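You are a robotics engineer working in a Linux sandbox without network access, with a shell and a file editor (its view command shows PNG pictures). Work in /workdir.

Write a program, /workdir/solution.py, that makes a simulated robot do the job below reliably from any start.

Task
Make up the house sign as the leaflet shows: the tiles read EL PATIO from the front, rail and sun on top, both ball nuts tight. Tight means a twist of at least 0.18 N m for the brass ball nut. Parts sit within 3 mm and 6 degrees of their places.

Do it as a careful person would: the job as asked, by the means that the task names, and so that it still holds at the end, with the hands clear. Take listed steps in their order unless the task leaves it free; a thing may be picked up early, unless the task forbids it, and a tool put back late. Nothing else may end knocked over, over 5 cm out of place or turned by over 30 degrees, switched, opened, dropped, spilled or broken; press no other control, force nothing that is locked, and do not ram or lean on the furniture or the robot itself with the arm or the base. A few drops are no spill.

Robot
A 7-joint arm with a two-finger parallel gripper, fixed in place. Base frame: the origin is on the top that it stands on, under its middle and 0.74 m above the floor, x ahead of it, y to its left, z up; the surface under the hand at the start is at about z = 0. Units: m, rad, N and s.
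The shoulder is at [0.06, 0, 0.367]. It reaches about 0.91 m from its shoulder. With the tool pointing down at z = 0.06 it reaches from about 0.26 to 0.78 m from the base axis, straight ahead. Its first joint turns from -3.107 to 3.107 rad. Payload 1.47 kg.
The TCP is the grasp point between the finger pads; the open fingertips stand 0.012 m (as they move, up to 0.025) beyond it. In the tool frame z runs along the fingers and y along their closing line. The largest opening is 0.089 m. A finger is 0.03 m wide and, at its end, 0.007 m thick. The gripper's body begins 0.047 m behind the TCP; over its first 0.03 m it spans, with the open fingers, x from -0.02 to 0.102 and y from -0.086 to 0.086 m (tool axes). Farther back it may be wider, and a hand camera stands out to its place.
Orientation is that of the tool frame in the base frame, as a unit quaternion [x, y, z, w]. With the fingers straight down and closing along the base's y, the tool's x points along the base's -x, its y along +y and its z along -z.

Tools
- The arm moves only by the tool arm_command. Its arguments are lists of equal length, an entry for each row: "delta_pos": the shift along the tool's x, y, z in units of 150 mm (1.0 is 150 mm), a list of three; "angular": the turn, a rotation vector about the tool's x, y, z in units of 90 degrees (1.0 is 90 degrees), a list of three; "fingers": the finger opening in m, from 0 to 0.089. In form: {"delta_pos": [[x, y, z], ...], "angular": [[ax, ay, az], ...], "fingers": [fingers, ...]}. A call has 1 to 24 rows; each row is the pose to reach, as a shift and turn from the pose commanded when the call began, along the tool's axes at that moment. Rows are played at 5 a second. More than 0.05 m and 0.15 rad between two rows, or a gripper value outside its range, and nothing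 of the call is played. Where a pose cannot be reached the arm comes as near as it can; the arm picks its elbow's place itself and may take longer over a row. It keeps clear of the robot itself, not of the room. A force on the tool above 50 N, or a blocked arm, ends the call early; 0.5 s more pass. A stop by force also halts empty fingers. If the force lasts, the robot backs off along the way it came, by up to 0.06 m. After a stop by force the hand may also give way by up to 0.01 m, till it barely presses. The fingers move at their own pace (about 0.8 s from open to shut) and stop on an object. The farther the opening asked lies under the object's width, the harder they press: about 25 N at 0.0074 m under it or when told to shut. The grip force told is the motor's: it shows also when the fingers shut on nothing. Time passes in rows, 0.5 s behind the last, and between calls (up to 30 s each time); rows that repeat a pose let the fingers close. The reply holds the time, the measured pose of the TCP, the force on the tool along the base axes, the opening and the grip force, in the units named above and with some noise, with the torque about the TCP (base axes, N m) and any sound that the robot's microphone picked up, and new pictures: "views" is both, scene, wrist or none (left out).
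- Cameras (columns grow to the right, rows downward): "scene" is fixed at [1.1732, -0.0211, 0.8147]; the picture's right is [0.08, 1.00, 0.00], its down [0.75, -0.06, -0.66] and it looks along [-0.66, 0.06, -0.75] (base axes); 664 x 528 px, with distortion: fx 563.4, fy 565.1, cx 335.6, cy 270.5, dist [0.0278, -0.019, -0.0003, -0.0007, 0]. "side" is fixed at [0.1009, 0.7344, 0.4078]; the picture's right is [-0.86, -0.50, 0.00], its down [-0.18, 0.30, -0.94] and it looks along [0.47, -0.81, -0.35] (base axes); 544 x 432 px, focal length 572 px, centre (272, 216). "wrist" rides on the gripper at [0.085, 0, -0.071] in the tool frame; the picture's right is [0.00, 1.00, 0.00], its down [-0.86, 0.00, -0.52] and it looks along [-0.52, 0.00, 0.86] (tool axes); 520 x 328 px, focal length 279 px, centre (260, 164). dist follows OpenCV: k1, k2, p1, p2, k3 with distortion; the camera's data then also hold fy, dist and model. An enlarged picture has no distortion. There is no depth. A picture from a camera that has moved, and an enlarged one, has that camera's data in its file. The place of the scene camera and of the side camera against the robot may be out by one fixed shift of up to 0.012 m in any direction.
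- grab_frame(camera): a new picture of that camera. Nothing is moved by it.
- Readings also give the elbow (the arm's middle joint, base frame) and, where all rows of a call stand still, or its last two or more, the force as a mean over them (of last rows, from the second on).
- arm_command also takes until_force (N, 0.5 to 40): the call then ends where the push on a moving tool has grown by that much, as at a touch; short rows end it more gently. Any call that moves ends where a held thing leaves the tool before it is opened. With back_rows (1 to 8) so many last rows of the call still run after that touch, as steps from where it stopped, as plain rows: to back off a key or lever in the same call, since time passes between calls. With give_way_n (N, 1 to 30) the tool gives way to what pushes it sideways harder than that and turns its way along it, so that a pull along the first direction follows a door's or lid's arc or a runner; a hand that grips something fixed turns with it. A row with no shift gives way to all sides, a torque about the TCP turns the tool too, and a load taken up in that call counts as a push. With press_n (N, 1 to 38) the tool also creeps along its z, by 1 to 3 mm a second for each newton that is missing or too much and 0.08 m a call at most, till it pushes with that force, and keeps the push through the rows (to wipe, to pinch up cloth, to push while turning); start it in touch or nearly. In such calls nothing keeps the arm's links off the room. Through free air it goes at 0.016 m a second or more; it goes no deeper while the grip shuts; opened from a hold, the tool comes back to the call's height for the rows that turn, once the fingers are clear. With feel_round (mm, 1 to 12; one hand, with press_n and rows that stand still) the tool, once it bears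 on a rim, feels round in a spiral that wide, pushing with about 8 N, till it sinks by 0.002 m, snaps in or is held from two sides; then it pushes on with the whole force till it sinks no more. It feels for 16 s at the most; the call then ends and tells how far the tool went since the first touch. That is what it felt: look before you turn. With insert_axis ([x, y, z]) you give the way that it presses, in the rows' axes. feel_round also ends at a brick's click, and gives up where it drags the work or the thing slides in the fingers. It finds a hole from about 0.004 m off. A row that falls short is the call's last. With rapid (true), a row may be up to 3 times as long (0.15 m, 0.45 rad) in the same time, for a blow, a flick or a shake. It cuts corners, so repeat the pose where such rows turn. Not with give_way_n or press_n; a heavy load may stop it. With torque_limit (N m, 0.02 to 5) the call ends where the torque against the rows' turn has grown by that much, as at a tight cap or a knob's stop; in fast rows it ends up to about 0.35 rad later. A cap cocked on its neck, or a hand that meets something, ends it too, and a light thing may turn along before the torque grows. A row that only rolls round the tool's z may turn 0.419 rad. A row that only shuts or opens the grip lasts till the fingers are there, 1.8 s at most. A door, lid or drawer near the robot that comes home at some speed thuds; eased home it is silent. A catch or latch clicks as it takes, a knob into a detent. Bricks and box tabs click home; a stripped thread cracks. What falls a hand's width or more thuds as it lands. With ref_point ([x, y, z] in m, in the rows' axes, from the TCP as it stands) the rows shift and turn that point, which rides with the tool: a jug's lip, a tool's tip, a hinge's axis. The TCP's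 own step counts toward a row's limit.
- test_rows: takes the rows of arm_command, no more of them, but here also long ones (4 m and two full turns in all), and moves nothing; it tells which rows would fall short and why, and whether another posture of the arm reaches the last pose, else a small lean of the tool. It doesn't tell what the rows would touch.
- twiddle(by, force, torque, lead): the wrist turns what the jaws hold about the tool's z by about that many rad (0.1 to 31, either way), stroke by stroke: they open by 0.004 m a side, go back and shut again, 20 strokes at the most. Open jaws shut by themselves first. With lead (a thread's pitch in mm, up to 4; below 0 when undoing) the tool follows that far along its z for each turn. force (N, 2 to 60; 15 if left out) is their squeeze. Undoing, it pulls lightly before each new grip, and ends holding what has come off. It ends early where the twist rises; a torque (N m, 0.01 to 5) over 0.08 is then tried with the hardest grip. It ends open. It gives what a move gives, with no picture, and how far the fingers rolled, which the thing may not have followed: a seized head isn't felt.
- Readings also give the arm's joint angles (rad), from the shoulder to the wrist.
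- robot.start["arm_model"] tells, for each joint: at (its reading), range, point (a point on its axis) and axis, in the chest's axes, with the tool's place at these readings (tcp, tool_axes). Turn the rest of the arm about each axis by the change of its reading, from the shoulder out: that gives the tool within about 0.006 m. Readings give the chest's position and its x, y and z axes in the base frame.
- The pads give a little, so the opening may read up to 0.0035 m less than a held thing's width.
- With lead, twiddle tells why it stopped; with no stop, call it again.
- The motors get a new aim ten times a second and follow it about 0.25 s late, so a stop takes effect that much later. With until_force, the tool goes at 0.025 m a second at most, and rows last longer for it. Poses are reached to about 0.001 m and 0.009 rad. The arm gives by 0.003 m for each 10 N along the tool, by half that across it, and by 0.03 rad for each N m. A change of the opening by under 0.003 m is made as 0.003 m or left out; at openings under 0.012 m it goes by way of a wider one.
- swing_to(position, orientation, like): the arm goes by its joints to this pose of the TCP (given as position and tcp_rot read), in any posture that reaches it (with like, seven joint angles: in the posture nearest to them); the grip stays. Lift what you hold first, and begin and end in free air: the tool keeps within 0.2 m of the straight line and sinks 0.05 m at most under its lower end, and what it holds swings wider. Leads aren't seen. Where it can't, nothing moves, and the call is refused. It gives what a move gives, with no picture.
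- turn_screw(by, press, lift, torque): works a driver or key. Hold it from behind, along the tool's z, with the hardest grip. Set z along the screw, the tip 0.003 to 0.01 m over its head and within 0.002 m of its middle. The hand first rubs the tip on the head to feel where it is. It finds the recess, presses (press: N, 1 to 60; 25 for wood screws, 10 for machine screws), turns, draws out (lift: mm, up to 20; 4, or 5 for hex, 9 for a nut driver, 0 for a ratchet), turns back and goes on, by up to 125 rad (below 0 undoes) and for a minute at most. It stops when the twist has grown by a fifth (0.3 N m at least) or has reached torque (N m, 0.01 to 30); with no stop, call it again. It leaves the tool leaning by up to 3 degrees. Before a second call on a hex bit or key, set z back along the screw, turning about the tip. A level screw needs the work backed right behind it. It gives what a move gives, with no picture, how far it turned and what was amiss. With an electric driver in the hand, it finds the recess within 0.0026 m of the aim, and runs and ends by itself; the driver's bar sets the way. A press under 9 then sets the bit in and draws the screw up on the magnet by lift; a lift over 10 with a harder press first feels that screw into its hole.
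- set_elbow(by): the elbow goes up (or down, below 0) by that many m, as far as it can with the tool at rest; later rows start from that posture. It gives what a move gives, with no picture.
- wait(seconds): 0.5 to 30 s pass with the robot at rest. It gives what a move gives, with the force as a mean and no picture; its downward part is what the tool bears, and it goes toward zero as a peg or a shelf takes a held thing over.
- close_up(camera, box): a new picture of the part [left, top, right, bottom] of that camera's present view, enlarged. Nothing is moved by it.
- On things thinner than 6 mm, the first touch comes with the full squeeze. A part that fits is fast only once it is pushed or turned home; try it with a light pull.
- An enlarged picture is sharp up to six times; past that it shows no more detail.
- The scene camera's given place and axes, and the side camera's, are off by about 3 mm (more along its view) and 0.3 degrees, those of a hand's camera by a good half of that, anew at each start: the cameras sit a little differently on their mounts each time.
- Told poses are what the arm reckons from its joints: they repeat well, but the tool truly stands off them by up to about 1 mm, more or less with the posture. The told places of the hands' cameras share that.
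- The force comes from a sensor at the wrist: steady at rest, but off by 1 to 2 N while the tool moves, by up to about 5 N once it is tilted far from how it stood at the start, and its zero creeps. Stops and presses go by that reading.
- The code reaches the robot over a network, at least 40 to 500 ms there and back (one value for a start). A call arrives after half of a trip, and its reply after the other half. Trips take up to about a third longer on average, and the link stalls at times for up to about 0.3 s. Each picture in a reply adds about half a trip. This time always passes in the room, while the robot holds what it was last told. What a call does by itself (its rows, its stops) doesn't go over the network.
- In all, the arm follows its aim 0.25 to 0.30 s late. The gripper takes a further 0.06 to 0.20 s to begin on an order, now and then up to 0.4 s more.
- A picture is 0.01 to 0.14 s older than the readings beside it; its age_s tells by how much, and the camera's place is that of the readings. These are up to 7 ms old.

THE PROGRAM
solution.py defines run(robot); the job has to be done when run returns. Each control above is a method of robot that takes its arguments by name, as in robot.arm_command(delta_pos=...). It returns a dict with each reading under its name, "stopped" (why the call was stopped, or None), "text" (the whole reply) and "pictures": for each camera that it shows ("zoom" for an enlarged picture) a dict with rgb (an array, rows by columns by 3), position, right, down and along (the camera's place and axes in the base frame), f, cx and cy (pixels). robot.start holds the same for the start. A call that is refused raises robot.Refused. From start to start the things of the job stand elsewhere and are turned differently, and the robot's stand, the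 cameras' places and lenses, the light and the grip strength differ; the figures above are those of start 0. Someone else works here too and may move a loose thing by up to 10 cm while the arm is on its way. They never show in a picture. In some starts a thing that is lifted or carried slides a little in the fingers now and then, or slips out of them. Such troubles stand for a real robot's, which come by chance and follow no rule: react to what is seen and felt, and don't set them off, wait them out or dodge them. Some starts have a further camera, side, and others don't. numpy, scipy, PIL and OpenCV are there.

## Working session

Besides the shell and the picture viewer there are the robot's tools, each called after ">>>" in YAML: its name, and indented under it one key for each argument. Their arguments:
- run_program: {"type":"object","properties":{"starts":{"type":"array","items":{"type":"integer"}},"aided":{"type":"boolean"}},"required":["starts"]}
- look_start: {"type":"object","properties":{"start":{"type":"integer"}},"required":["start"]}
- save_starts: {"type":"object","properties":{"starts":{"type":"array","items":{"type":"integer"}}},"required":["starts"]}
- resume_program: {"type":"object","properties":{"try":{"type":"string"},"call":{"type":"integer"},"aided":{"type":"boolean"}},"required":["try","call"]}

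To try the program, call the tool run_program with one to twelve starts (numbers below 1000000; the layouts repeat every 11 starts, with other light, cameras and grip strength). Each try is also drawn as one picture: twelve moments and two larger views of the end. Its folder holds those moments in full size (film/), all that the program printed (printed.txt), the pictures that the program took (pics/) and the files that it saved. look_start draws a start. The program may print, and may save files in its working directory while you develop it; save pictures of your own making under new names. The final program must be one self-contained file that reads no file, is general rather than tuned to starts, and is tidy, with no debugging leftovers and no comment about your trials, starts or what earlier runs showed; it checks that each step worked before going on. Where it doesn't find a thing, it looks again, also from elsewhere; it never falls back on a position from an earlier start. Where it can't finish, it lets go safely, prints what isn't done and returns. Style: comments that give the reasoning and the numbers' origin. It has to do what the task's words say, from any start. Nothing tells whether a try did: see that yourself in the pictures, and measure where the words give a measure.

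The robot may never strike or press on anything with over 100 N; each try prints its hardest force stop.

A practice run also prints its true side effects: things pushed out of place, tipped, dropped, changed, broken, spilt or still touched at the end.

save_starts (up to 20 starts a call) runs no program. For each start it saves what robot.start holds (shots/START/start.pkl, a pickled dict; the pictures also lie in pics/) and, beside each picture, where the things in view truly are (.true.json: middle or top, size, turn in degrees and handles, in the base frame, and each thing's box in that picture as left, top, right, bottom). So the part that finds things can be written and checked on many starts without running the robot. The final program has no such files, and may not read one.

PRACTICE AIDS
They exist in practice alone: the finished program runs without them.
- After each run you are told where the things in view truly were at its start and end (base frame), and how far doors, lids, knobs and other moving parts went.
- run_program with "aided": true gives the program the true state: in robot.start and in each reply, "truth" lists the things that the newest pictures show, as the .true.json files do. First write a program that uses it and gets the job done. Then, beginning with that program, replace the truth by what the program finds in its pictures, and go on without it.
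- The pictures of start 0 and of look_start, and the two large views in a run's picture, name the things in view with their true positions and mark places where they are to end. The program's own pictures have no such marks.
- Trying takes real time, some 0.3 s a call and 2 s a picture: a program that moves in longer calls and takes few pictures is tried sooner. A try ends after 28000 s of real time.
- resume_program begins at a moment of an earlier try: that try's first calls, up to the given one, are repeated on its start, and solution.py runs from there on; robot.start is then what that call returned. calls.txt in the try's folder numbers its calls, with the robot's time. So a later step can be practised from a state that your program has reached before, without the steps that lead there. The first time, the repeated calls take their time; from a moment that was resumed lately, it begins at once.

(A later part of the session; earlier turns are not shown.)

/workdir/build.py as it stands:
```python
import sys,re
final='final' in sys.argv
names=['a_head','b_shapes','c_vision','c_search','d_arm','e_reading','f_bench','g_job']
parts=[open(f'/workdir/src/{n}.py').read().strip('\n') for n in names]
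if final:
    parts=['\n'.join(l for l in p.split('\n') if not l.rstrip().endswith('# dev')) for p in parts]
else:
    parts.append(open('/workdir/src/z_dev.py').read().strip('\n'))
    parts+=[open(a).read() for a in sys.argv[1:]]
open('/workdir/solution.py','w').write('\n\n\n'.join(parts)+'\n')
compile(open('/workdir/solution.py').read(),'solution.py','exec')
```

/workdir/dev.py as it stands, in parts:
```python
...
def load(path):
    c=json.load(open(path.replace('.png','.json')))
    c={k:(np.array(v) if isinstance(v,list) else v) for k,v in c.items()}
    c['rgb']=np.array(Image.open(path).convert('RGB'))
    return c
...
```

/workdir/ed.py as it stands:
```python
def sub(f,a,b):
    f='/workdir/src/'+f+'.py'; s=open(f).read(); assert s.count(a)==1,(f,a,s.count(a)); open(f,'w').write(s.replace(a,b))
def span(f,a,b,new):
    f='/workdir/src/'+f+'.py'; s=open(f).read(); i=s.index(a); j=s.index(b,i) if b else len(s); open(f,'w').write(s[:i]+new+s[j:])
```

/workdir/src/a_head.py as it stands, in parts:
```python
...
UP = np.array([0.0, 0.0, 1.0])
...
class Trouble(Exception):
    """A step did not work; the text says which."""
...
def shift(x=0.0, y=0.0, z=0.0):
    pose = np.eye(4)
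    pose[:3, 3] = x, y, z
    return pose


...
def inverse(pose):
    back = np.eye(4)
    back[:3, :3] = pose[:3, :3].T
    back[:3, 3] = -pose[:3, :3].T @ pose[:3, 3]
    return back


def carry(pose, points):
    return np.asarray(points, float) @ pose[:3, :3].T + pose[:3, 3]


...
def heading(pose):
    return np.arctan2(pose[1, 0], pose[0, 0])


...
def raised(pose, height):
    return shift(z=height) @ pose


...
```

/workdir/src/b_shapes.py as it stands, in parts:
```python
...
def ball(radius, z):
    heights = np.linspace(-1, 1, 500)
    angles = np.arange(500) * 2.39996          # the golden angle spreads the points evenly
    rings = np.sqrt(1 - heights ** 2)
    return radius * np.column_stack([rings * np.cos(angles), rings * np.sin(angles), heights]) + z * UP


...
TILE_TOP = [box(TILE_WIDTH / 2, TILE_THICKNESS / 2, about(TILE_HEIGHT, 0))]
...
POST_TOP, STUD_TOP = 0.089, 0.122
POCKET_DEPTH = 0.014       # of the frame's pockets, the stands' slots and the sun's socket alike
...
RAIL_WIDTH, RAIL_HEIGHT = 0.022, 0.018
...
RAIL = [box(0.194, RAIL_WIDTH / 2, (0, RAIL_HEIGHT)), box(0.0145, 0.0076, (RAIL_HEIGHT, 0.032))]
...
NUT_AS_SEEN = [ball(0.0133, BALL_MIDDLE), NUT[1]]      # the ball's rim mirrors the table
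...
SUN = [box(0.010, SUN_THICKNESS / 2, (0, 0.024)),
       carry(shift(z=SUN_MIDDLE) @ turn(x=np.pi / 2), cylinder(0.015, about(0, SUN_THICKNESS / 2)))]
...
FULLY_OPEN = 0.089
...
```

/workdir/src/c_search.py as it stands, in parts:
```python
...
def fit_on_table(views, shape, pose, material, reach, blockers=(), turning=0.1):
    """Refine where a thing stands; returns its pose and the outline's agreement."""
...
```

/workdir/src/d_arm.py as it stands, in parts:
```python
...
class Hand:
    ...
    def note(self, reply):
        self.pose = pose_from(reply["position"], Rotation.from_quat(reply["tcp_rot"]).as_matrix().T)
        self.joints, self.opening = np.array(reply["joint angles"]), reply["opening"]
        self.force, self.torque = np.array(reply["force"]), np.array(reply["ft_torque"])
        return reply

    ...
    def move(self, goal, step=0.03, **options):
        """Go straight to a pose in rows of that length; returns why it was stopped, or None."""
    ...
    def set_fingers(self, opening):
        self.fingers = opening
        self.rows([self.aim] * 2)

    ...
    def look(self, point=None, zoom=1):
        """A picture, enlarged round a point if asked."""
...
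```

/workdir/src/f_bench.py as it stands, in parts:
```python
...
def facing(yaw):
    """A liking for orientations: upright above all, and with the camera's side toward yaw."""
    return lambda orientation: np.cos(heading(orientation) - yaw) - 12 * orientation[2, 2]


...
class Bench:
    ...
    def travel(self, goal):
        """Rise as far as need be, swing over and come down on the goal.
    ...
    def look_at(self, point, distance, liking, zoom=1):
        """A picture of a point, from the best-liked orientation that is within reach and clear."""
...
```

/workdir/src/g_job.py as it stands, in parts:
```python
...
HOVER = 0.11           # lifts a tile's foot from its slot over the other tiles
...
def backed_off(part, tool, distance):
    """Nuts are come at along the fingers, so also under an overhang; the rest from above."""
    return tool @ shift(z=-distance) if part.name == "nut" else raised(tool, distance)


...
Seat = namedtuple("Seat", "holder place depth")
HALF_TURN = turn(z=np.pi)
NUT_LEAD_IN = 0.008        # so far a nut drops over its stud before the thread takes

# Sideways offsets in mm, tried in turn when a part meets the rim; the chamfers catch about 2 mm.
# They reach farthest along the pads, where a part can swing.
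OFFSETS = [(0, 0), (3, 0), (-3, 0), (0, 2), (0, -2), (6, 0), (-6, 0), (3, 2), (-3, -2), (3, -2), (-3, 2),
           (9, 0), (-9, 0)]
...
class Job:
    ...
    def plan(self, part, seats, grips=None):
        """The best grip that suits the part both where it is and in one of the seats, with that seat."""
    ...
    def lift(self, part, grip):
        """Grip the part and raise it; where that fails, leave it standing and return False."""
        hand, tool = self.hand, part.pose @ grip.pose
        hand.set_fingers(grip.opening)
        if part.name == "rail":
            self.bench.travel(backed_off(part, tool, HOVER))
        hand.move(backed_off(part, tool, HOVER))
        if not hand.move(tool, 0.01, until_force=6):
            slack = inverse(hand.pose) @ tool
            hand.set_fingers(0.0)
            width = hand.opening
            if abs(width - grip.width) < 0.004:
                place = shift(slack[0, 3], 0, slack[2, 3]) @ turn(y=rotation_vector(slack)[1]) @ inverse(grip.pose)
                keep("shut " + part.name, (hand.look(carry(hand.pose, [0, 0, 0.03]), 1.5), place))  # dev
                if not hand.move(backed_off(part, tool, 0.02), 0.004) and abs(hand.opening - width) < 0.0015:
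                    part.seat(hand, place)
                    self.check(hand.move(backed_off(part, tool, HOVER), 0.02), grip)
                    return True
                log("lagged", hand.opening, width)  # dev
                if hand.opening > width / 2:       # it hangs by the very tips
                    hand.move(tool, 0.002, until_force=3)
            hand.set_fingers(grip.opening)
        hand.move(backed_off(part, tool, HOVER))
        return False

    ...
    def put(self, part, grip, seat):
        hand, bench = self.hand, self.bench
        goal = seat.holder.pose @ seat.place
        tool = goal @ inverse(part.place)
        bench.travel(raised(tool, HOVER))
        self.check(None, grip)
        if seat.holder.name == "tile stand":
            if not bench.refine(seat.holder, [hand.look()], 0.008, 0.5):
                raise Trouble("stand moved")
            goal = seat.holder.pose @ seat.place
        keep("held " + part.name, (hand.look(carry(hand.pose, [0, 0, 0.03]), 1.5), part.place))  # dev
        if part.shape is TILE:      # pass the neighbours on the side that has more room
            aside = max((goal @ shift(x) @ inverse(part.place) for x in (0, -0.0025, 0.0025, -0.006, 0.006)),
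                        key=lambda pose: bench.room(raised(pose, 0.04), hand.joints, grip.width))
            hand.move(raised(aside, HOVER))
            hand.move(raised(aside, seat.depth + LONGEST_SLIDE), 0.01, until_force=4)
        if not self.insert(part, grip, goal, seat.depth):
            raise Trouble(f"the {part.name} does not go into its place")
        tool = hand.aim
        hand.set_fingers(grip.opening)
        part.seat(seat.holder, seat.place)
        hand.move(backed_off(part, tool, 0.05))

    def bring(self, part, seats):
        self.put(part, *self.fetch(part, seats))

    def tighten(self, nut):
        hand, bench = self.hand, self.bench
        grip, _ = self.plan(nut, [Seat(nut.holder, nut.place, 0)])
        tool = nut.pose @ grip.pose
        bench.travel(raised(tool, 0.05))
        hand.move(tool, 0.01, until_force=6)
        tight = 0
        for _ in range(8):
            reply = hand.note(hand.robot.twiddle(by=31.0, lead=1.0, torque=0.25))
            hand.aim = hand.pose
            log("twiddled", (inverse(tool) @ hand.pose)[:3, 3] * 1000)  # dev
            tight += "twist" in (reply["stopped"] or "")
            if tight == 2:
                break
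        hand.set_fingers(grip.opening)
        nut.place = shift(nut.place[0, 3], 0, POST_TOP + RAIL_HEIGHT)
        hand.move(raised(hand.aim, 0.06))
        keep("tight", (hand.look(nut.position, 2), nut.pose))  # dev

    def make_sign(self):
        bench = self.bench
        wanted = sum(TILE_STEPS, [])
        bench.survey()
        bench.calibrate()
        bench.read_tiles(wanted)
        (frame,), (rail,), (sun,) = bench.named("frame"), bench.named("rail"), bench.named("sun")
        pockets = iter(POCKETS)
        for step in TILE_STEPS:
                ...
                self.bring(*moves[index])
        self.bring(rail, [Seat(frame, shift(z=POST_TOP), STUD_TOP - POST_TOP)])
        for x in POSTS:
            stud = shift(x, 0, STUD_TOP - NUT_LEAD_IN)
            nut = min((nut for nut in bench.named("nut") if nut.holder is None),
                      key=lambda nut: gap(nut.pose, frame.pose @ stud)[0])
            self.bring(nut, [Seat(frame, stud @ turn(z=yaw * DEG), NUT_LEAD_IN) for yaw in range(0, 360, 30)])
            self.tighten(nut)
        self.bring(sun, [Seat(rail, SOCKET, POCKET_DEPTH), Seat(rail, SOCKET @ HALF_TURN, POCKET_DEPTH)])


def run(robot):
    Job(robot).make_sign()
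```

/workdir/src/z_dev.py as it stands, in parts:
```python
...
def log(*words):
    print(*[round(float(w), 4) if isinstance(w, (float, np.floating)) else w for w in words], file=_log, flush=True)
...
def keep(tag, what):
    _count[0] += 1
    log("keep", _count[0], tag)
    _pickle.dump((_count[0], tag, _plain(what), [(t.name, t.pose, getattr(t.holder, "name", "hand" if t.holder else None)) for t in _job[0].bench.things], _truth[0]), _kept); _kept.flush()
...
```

```bash
cd /workdir && for r in runs/01*; do grep -o "fingers rolled: [-0-9.]*\|^grip nut" $r/log.txt | awk -v r=$r '/grip/{printf " |"} /rolled/{printf " %.1f",$3} END{print " " r}'; done | grep '|'; grep -h "TEXT" runs/01*/log.txt | sed "s/joints allow a turn about the tool's z of: \[[-0-9., ]*\]//; s/mean force: \[[-0-9., ]*\]//; s/[0-9.]\+/N/g" | sort | uniq -c | sort -rn | cut -c1-250 | head -20
```

```text
 | 21.1 16.1 0.7 0.0 | 20.4 15.7 1.5 0.0 runs/010_start12
 | 21.1 16.1 0.5 0.0 | 20.4 15.7 1.5 0.0 runs/010_start13
 | 21.1 16.2 0.5 0.0 | 15.5 15.9 7.2 3.0 runs/010_start18
 | 21.1 16.1 0.5 0.0 | 20.4 15.7 1.9 0.0 runs/011_start22
 | 21.1 16.1 0.7 0.0 | 20.4 15.7 1.9 0.0 runs/011_start23
 | 21.1 16.1 0.7 0.0 runs/011_start24
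 | 21.1 16.1 0.7 0.0 | 15.7 15.7 6.3 0.0 runs/011_start25
 | 21.1 16.2 0.5 0.0 | 17.1 15.7 5.0 0.0 runs/011_start28
 | 21.1 16.2 0.4 0.0 | 21.1 15.9 0.7 0.0 runs/011_start29
 | runs/011_start31
 | 21.1 16.2 4.1 0.0 | 20.8 15.7 1.6 2.5 runs/011_start32
   1813      TEXT 
    740      TEXT  | 
    472      TEXT  | stopped in row N: the force on the tool changed by as much as was asked; the commanded pose now lies on the row's line, as far along as the tool got
     38      TEXT  | fingers rolled: N | strokes: N | stopped: the twist at the wrist rose to the torque asked for
     38      TEXT  | fingers rolled: N | strokes: N
      2      TEXT  | stopped in row N: the held thing left the tool; the commanded pose is now the measured one
```

```bash
cd /workdir && for r in 010_start18 011_start32; do grep -h -B2 -A3 "^twiddled" runs/$r/log.txt | grep -E "twidd t|rolled|TRUE" | sed "s/joints allow a turn about the tool's z of//; s/{.*}//; s/mean force: \[[-0-9., ]*\]//" | cut -c1-220; ls runs/$r; done; cat runs/011_start32/printed.txt
```

```text
  [412] twidd t674.5 n0  [0.625, -0.2006, 0.1519] F [0.3, 0.0, 0.0] M [0.0, 0.05, -0.02] o 0.0413 q [0.187, 0.761, -0.66, 1.644, 0.572, 0.929, 2.372] 
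     TEXT  | fingers rolled: 21.118 | strokes: 7
   TRUE OFF brass ball nut [0.625, -0.201, 0.129] err [-0.9  1.3 -6.5] yaw -96.0 135 tilt 0
  [413] twidd t733.8 n0  [0.6249, -0.2003, 0.1493] F [0.3, -0.1, -0.1] M [0.01, 0.04, -0.02] o 0.0413 q [0.227, 0.792, -0.71, 1.635, 0.602, 0.946, 2.899] 
     TEXT  | fingers rolled: 16.232 | strokes: 6
   TRUE OFF brass ball nut [0.625, -0.201, 0.129] err [-0.9  1.3 -6.5] yaw -127.0 135 tilt 0
  [414] twidd t755.0 n0  [0.6247, -0.2003, 0.1488] F [0.5, -0.2, -0.2] M [0.03, 0.07, -0.02] o 0.0413 q [-0.305, 0.641, -0.044, 1.676, 0.037, 0.819, -0.304] the twist at the wrist rose to the torque asked for
     TEXT  | fingers rolled: 0.541 | strokes: 2 | stopped: the twist at the wrist rose to the torque asked for
   TRUE OFF brass ball nut [0.625, -0.201, 0.129] err [-0.9  1.3 -6.5] yaw -129.0 135 tilt 0
  [415] twidd t766.6 n0  [0.6248, -0.2003, 0.1488] F [0.3, -0.1, 0.2] M [0.02, 0.04, -0.02] o 0.0413 q [-0.293, 0.642, -0.058, 1.676, 0.047, 0.819, -0.241] the twist at the wrist rose to the torque asked for
     TEXT  | fingers rolled: 0.035 | strokes: 2 | stopped: the twist at the wrist rose to the torque asked for
   TRUE OFF brass ball nut [0.625, -0.201, 0.129] err [-0.9  1.3 -6.5] yaw -129.0 135 tilt 0
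  [449] twidd t879.8 n0  [0.3379, 0.0893, 0.1518] F [0.9, -0.5, -0.1] M [0.07, 0.14, -0.05] o 0.0413 q [0.065, -0.127, 0.293, 2.735, -0.054, 0.688, 2.588] 
     TEXT  | fingers rolled: 15.533 | strokes: 6
   TRUE OFF brass ball nut [0.337, 0.088, 0.13] err [-0.3  0.9 -5.5] yaw 25.0 -165 tilt 0
  [450] twidd t940.5 n0  [0.338, 0.0893, 0.1478] F [0.7, -0.1, -0.3] M [0.02, 0.1, -0.04] o 0.0413 q [-0.002, -0.117, 0.356, 2.74, -0.037, 0.667, 2.754] 
     TEXT  | fingers rolled: 15.882 | strokes: 6
   TRUE OFF brass ball nut [0.337, 0.088, 0.128] err [-0.3  0.9 -7.5] yaw -28.0 -165 tilt 0
  [451] twidd t984.8 n0  [0.3377, 0.0893, 0.1458] F [0.6, 0.1, -0.6] M [-0.03, 0.09, -0.03] o 0.0413 q [0.185, -0.11, 0.173, 2.747, -0.103, 0.654, -0.171] the twist at the wrist rose to the torque asked for
     TEXT  | fingers rolled: 7.226 | strokes: 5 | stopped: the twist at the wrist rose to the torque asked for
   TRUE OFF brass ball nut [0.337, 0.088, 0.129] err [-0.3  0.9 -6.5] yaw -25.0 -165 tilt 0
  [452] twidd t1019.0 n0  [0.3374, 0.0891, 0.1449] F [0.8, 0.0, -0.5] M [0.0, 0.12, -0.04] o 0.04 q [0.19, -0.106, 0.171, 2.747, -0.113, 0.653, -0.288] the twist at the wrist rose to the torque asked for
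     TEXT  | fingers rolled: 3.002 | strokes: 5 | stopped: the twist at the wrist rose to the torque asked for
   TRUE OFF brass ball nut [0.337, 0.088, 0.129] err [-0.3  0.9 -6.5] yaw -25.0 -165 tilt 0
calls.txt
film
film.png
kept.pkl
log.txt
pics
printed.txt
solution.py
  [330] twidd t663.4 n0  [0.6606, -0.2361, 0.1501] F [1.2, 0.5, -1.0] M [-0.08, 0.19, 0.0] o 0.041 q [0.049, 0.895, -0.613, 1.391, 0.567, 1.021, 2.374] 
     TEXT  | fingers rolled: 21.118 | strokes: 7
  [331] twidd t723.1 n0  [0.6605, -0.2358, 0.1493] F [1.0, 0.0, -1.0] M [-0.02, 0.15, 0.01] o 0.0406 q [0.089, 0.911, -0.661, 1.396, 0.595, 1.021, 2.887] 
     TEXT  | fingers rolled: 16.232 | strokes: 6
  [332] twidd t770.0 n0  [0.6605, -0.2357, 0.1482] F [1.0, 0.0, -0.8] M [0.0, 0.16, 0.01] o 0.0413 q [-0.597, 0.817, 0.311, 1.412, -0.286, 0.946, -1.876] the twist at the wrist rose to the torque asked for
     TEXT  | fingers rolled: 4.067 | strokes: 5 | stopped: the twist at the wrist rose to the torque asked for
  [333] twidd t782.4 n0  [0.6606, -0.2354, 0.1479] F [0.9, -0.2, -1.0] M [0.02, 0.15, 0.01] o 0.0413 q [-0.557, 0.81, 0.255, 1.412, -0.237, 0.941, -1.62] the twist at the wrist rose to the torque asked for
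     TEXT  | fingers rolled: 0.017 | strokes: 2 | stopped: the twist at the wrist rose to the torque asked for
  [359] twidd t898.0 n0  [0.3723, 0.0526, 0.1484] F [1.1, -0.2, -0.6] M [0.02, 0.17, 0.01] o 0.041 q [-0.206, -0.138, 0.393, 2.794, 0.138, 0.475, 2.761] 
     TEXT  | fingers rolled: 20.769 | strokes: 7
  [360] twidd t958.4 n0  [0.3722, 0.0526, 0.1459] F [1.4, 0.4, -0.6] M [-0.06, 0.21, 0.01] o 0.0406 q [-0.202, -0.131, 0.396, 2.801, 0.093, 0.454, 2.808] 
     TEXT  | fingers rolled: 15.708 | strokes: 6
  [361] twidd t982.2 n0  [0.3714, 0.0525, 0.1459] F [0.9, 0.1, -0.7] M [-0.01, 0.15, 0.01] o 0.0413 q [0.044, -0.124, 0.131, 2.805, 0.033, 0.452, 0.424] the twist at the wrist rose to the torque asked for
     TEXT  | fingers rolled: 1.606 | strokes: 3 | stopped: the twist at the wrist rose to the torque asked for
  [362] twidd t1022.6 n0  [0.3721, 0.0526, 0.1447] F [0.8, 0.1, -0.7] M [-0.02, 0.13, 0.01] o 0.0413 q [0.084, -0.119, 0.087, 2.805, 0.021, 0.445, -0.019] the twist at the wrist rose to the torque asked for
     TEXT  | fingers rolled: 2.531 | strokes: 6 | stopped: the twist at the wrist rose to the torque asked for
calls.txt
film
film.png
kept.pkl
log.txt
pics
printed.txt
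solution.py
real 876 cpu 18 calls 386
```

```bash
cd /workdir && cat > e3.py <<'E'
from ed import *
sub('g_job','''        hand.move(backed_off(part, tool, 0.05))

''','''        hand.move(backed_off(part, tool, HOVER))
        self.inspect(part)

    def inspect(self, part):
        hand, bench = self.hand, self.bench
        hand.set_fingers(FULLY_OPEN)
        if part.name == "rail":
            view = bench.look_at(part.position, 0.36, facing(heading(part.pose) + np.pi / 2), 1.1)
        else:
            view = hand.look(carry(part.pose, part.bounds[1] * UP), 2)
        keep("placed " + part.name, (view, part.pose))  # dev
        shape, material = {"rail": (RAIL, sombre), "nut": (NUT_AS_SEEN, golden), "sun": (SUN, golden)}.get(
            part.name, (TILE_TOP, glowing))
        pose, agreement = fit_on_table([view], shape, part.pose, material, 0.005, turning=0.01)
        log("inspect", part.name, agreement, (inverse(part.pose) @ pose)[:2, 3] * 1000)  # dev

''')
span('g_job','    def tighten(','    def make_sign(','''    def tighten(self, nut):
        """Spin the nut down; it is tight once a fresh try meets the torque without turning."""
        hand, bench = self.hand, self.bench
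        grip, _ = self.plan(nut, [Seat(nut.holder, nut.place, 0)])
        tool = nut.pose @ grip.pose
        bench.travel(raised(tool, 0.05))
        hand.set_fingers(grip.opening)
        hand.move(tool, 0.01, until_force=6)
        rolled = 0.0
        for torque in TORQUES:
            reply = hand.note(hand.robot.twiddle(by=31.0, lead=1.0, torque=torque))
            hand.aim = hand.pose
            log("twiddled", (inverse(tool) @ hand.pose)[:3, 3] * 1000, list(reply))  # dev
            rolled += reply["fingers rolled"]
            tight = "torque asked" in (reply["stopped"] or "") and reply["fingers rolled"] < 0.3
            if tight:
                break
        hand.set_fingers(grip.opening)
        hand.move(raised(hand.aim, HOVER))
        if not tight or rolled < THREAD_TURNS * np.pi:
            raise Trouble("a nut does not screw down tight")
        nut.place = shift(nut.place[0, 3], 0, POST_TOP + RAIL_HEIGHT)
        self.inspect(nut)

''')
sub('g_job','''NUT_LEAD_IN = 0.008        # so far a nut drops over its stud before the thread takes
''','''NUT_LEAD_IN = 0.008        # so far a nut drops over its stud before the thread takes
THREAD_TURNS = 6           # at 1 mm each; a nut that stops before half of them is jammed
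# In N m, with a margin over the 0.18 asked for; less of one if the pads slip on the ball.
TORQUES = [0.25] * 5 + [0.22] * 2 + [0.2] * 2
''')
sub('g_job','''SOCKET @ HALF_TURN, POCKET_DEPTH)])
''','''SOCKET @ HALF_TURN, POCKET_DEPTH)])
        view = bench.look_at(frame.position + 0.08 * UP, 0.36, lambda o: min((o @ self.hand.mount)[:3, 2] @ frame.pose[:3, 1], 0.7) - 0.3 * o[2, 2])  # dev
        keep("final", view)  # dev
''')
E
python3 e3.py && python3 build.py && python3 - <<'E'
import pickle
s=pickle.load(open('/workdir/shots/0/start.pkl','rb')); print(list(s))
E
```

```text
['stopped', 'text', 't', 'position', 'tcp_rot', 'force', 'ft_torque', 'opening', 'grip_force', 'joint angles', 'elbow', 'chest position', 'chest axes', 'pictures', 'arm_model']
```

```bash
cd /workdir && cat > solution.py <<'E'
def run(robot):
    robot.arm_command(delta_pos=[[0,0,0]]*2, angular=[[0,0,0]]*2, fingers=[0.03]*2)
    try:
        r=robot.twiddle(by=0.5, lead=1.0, torque=0.25)
        print({k:v for k,v in r.items() if k not in ('text','pictures')})
    except robot.Refused as e: print('refused',e, type(e).__mro__)
E
```

```text
(no output)
```

>>> run_program:
  starts: [0]

```text
start 0: the program ran to its end; ended at 4 s after 2 calls; force stops 0; side effects: none; picture: runs/012_start0/film.png
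truly, at the start (base frame, m): lemon tile middle [0.787, -0.217, 0.05], turned 150.0 degrees; letter e tile middle [0.303, 0.238, 0.05], turned 147.0 degrees; letter l tile middle [0.854, -0.151, 0.05], turned 150.0 degrees; flower tile middle [0.276, 0.149, 0.05], turned 147.0 degrees; letter p tile middle [0.388, 0.184, 0.05], turned 147.0 degrees; letter a tile middle [0.811, -0.126, 0.05], turned 150.0 degrees; letter t tile middle [0.318, 0.122, 0.05], turned 147.0 degrees; letter i tile middle [0.744, -0.192, 0.05], turned 150.0 degrees; letter o tile middle [0.767, -0.101, 0.05], turned 150.0 degrees; lemon tile middle [0.345, 0.211, 0.05], turned 147.0 degrees; top rail middle [0.509, 0.16, 0.016], turned 134.0 degrees; sun crest middle [0.368, -0.041, 0.044], turned 107.0 degrees; brass ball nut middle [0.575, -0.337, 0.022], turned 173.0 degrees; brass ball nut middle [0.221, 0.114, 0.022], turned 166.0 degrees; tile stand middle [0.321, 0.173, 0.013], turned 147.0 degrees
truly, at the end (base frame, m): lemon tile middle [0.787, -0.217, 0.05], turned 150.0 degrees; letter e tile middle [0.303, 0.238, 0.05], turned 147.0 degrees; letter l tile middle [0.854, -0.151, 0.05], turned 150.0 degrees; flower tile middle [0.276, 0.149, 0.05], turned 147.0 degrees; letter p tile middle [0.388, 0.184, 0.05], turned 147.0 degrees; letter a tile middle [0.811, -0.126, 0.05], turned 150.0 degrees; letter t tile middle [0.318, 0.122, 0.05], turned 147.0 degrees; letter i tile middle [0.744, -0.192, 0.05], turned 150.0 degrees; letter o tile middle [0.767, -0.101, 0.05], turned 150.0 degrees; lemon tile middle [0.345, 0.211, 0.05], turned 147.0 degrees; top rail middle [0.509, 0.16, 0.016], turned 134.0 degrees; sun crest middle [0.368, -0.041, 0.044], turned 107.0 degrees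; brass ball nut middle [0.575, -0.337, 0.022], turned 173.0 degrees; brass ball nut middle [0.221, 0.114, 0.022], turned 166.0 degrees; tile stand middle [0.321, 0.173, 0.013], turned 147.0 degrees
{'stopped': 'the jaws are shut, and hold nothing', 't': 4.1, 'position': [0.3881, 0.2517, 0.3646], 'tcp_rot': [0.0, 1.0, -0.001, 0.0], 'force': [-0.1, 0.1, -0.1], 'mean force': [-0.01, -0.03, -0.02], 'ft_torque': [-0.01, -0.01, 0.0], 'opening': 0.0, 'grip_force': 18.4, 'joint angles': [0.691, -0.209, -0.033, 2.154, -0.009, 1.197, -2.48], 'elbow': [0.0539, -0.007, 0.6649], 'chest position': [-0.0001, -0.0, 0.3671], 'chest axes': [[1.0, 0.0, 0.0], [0.0, 1.0, 0.0], [0.0, 0.0, 1.0]], 'fingers rolled': 0.0, 'strokes': 0}
```

```bash
cd /workdir && sed -i 's/ \* 1000, list(reply))  # dev/ * 1000)  # dev/' src/g_job.py && python3 build.py
```

```text
(no output)
```

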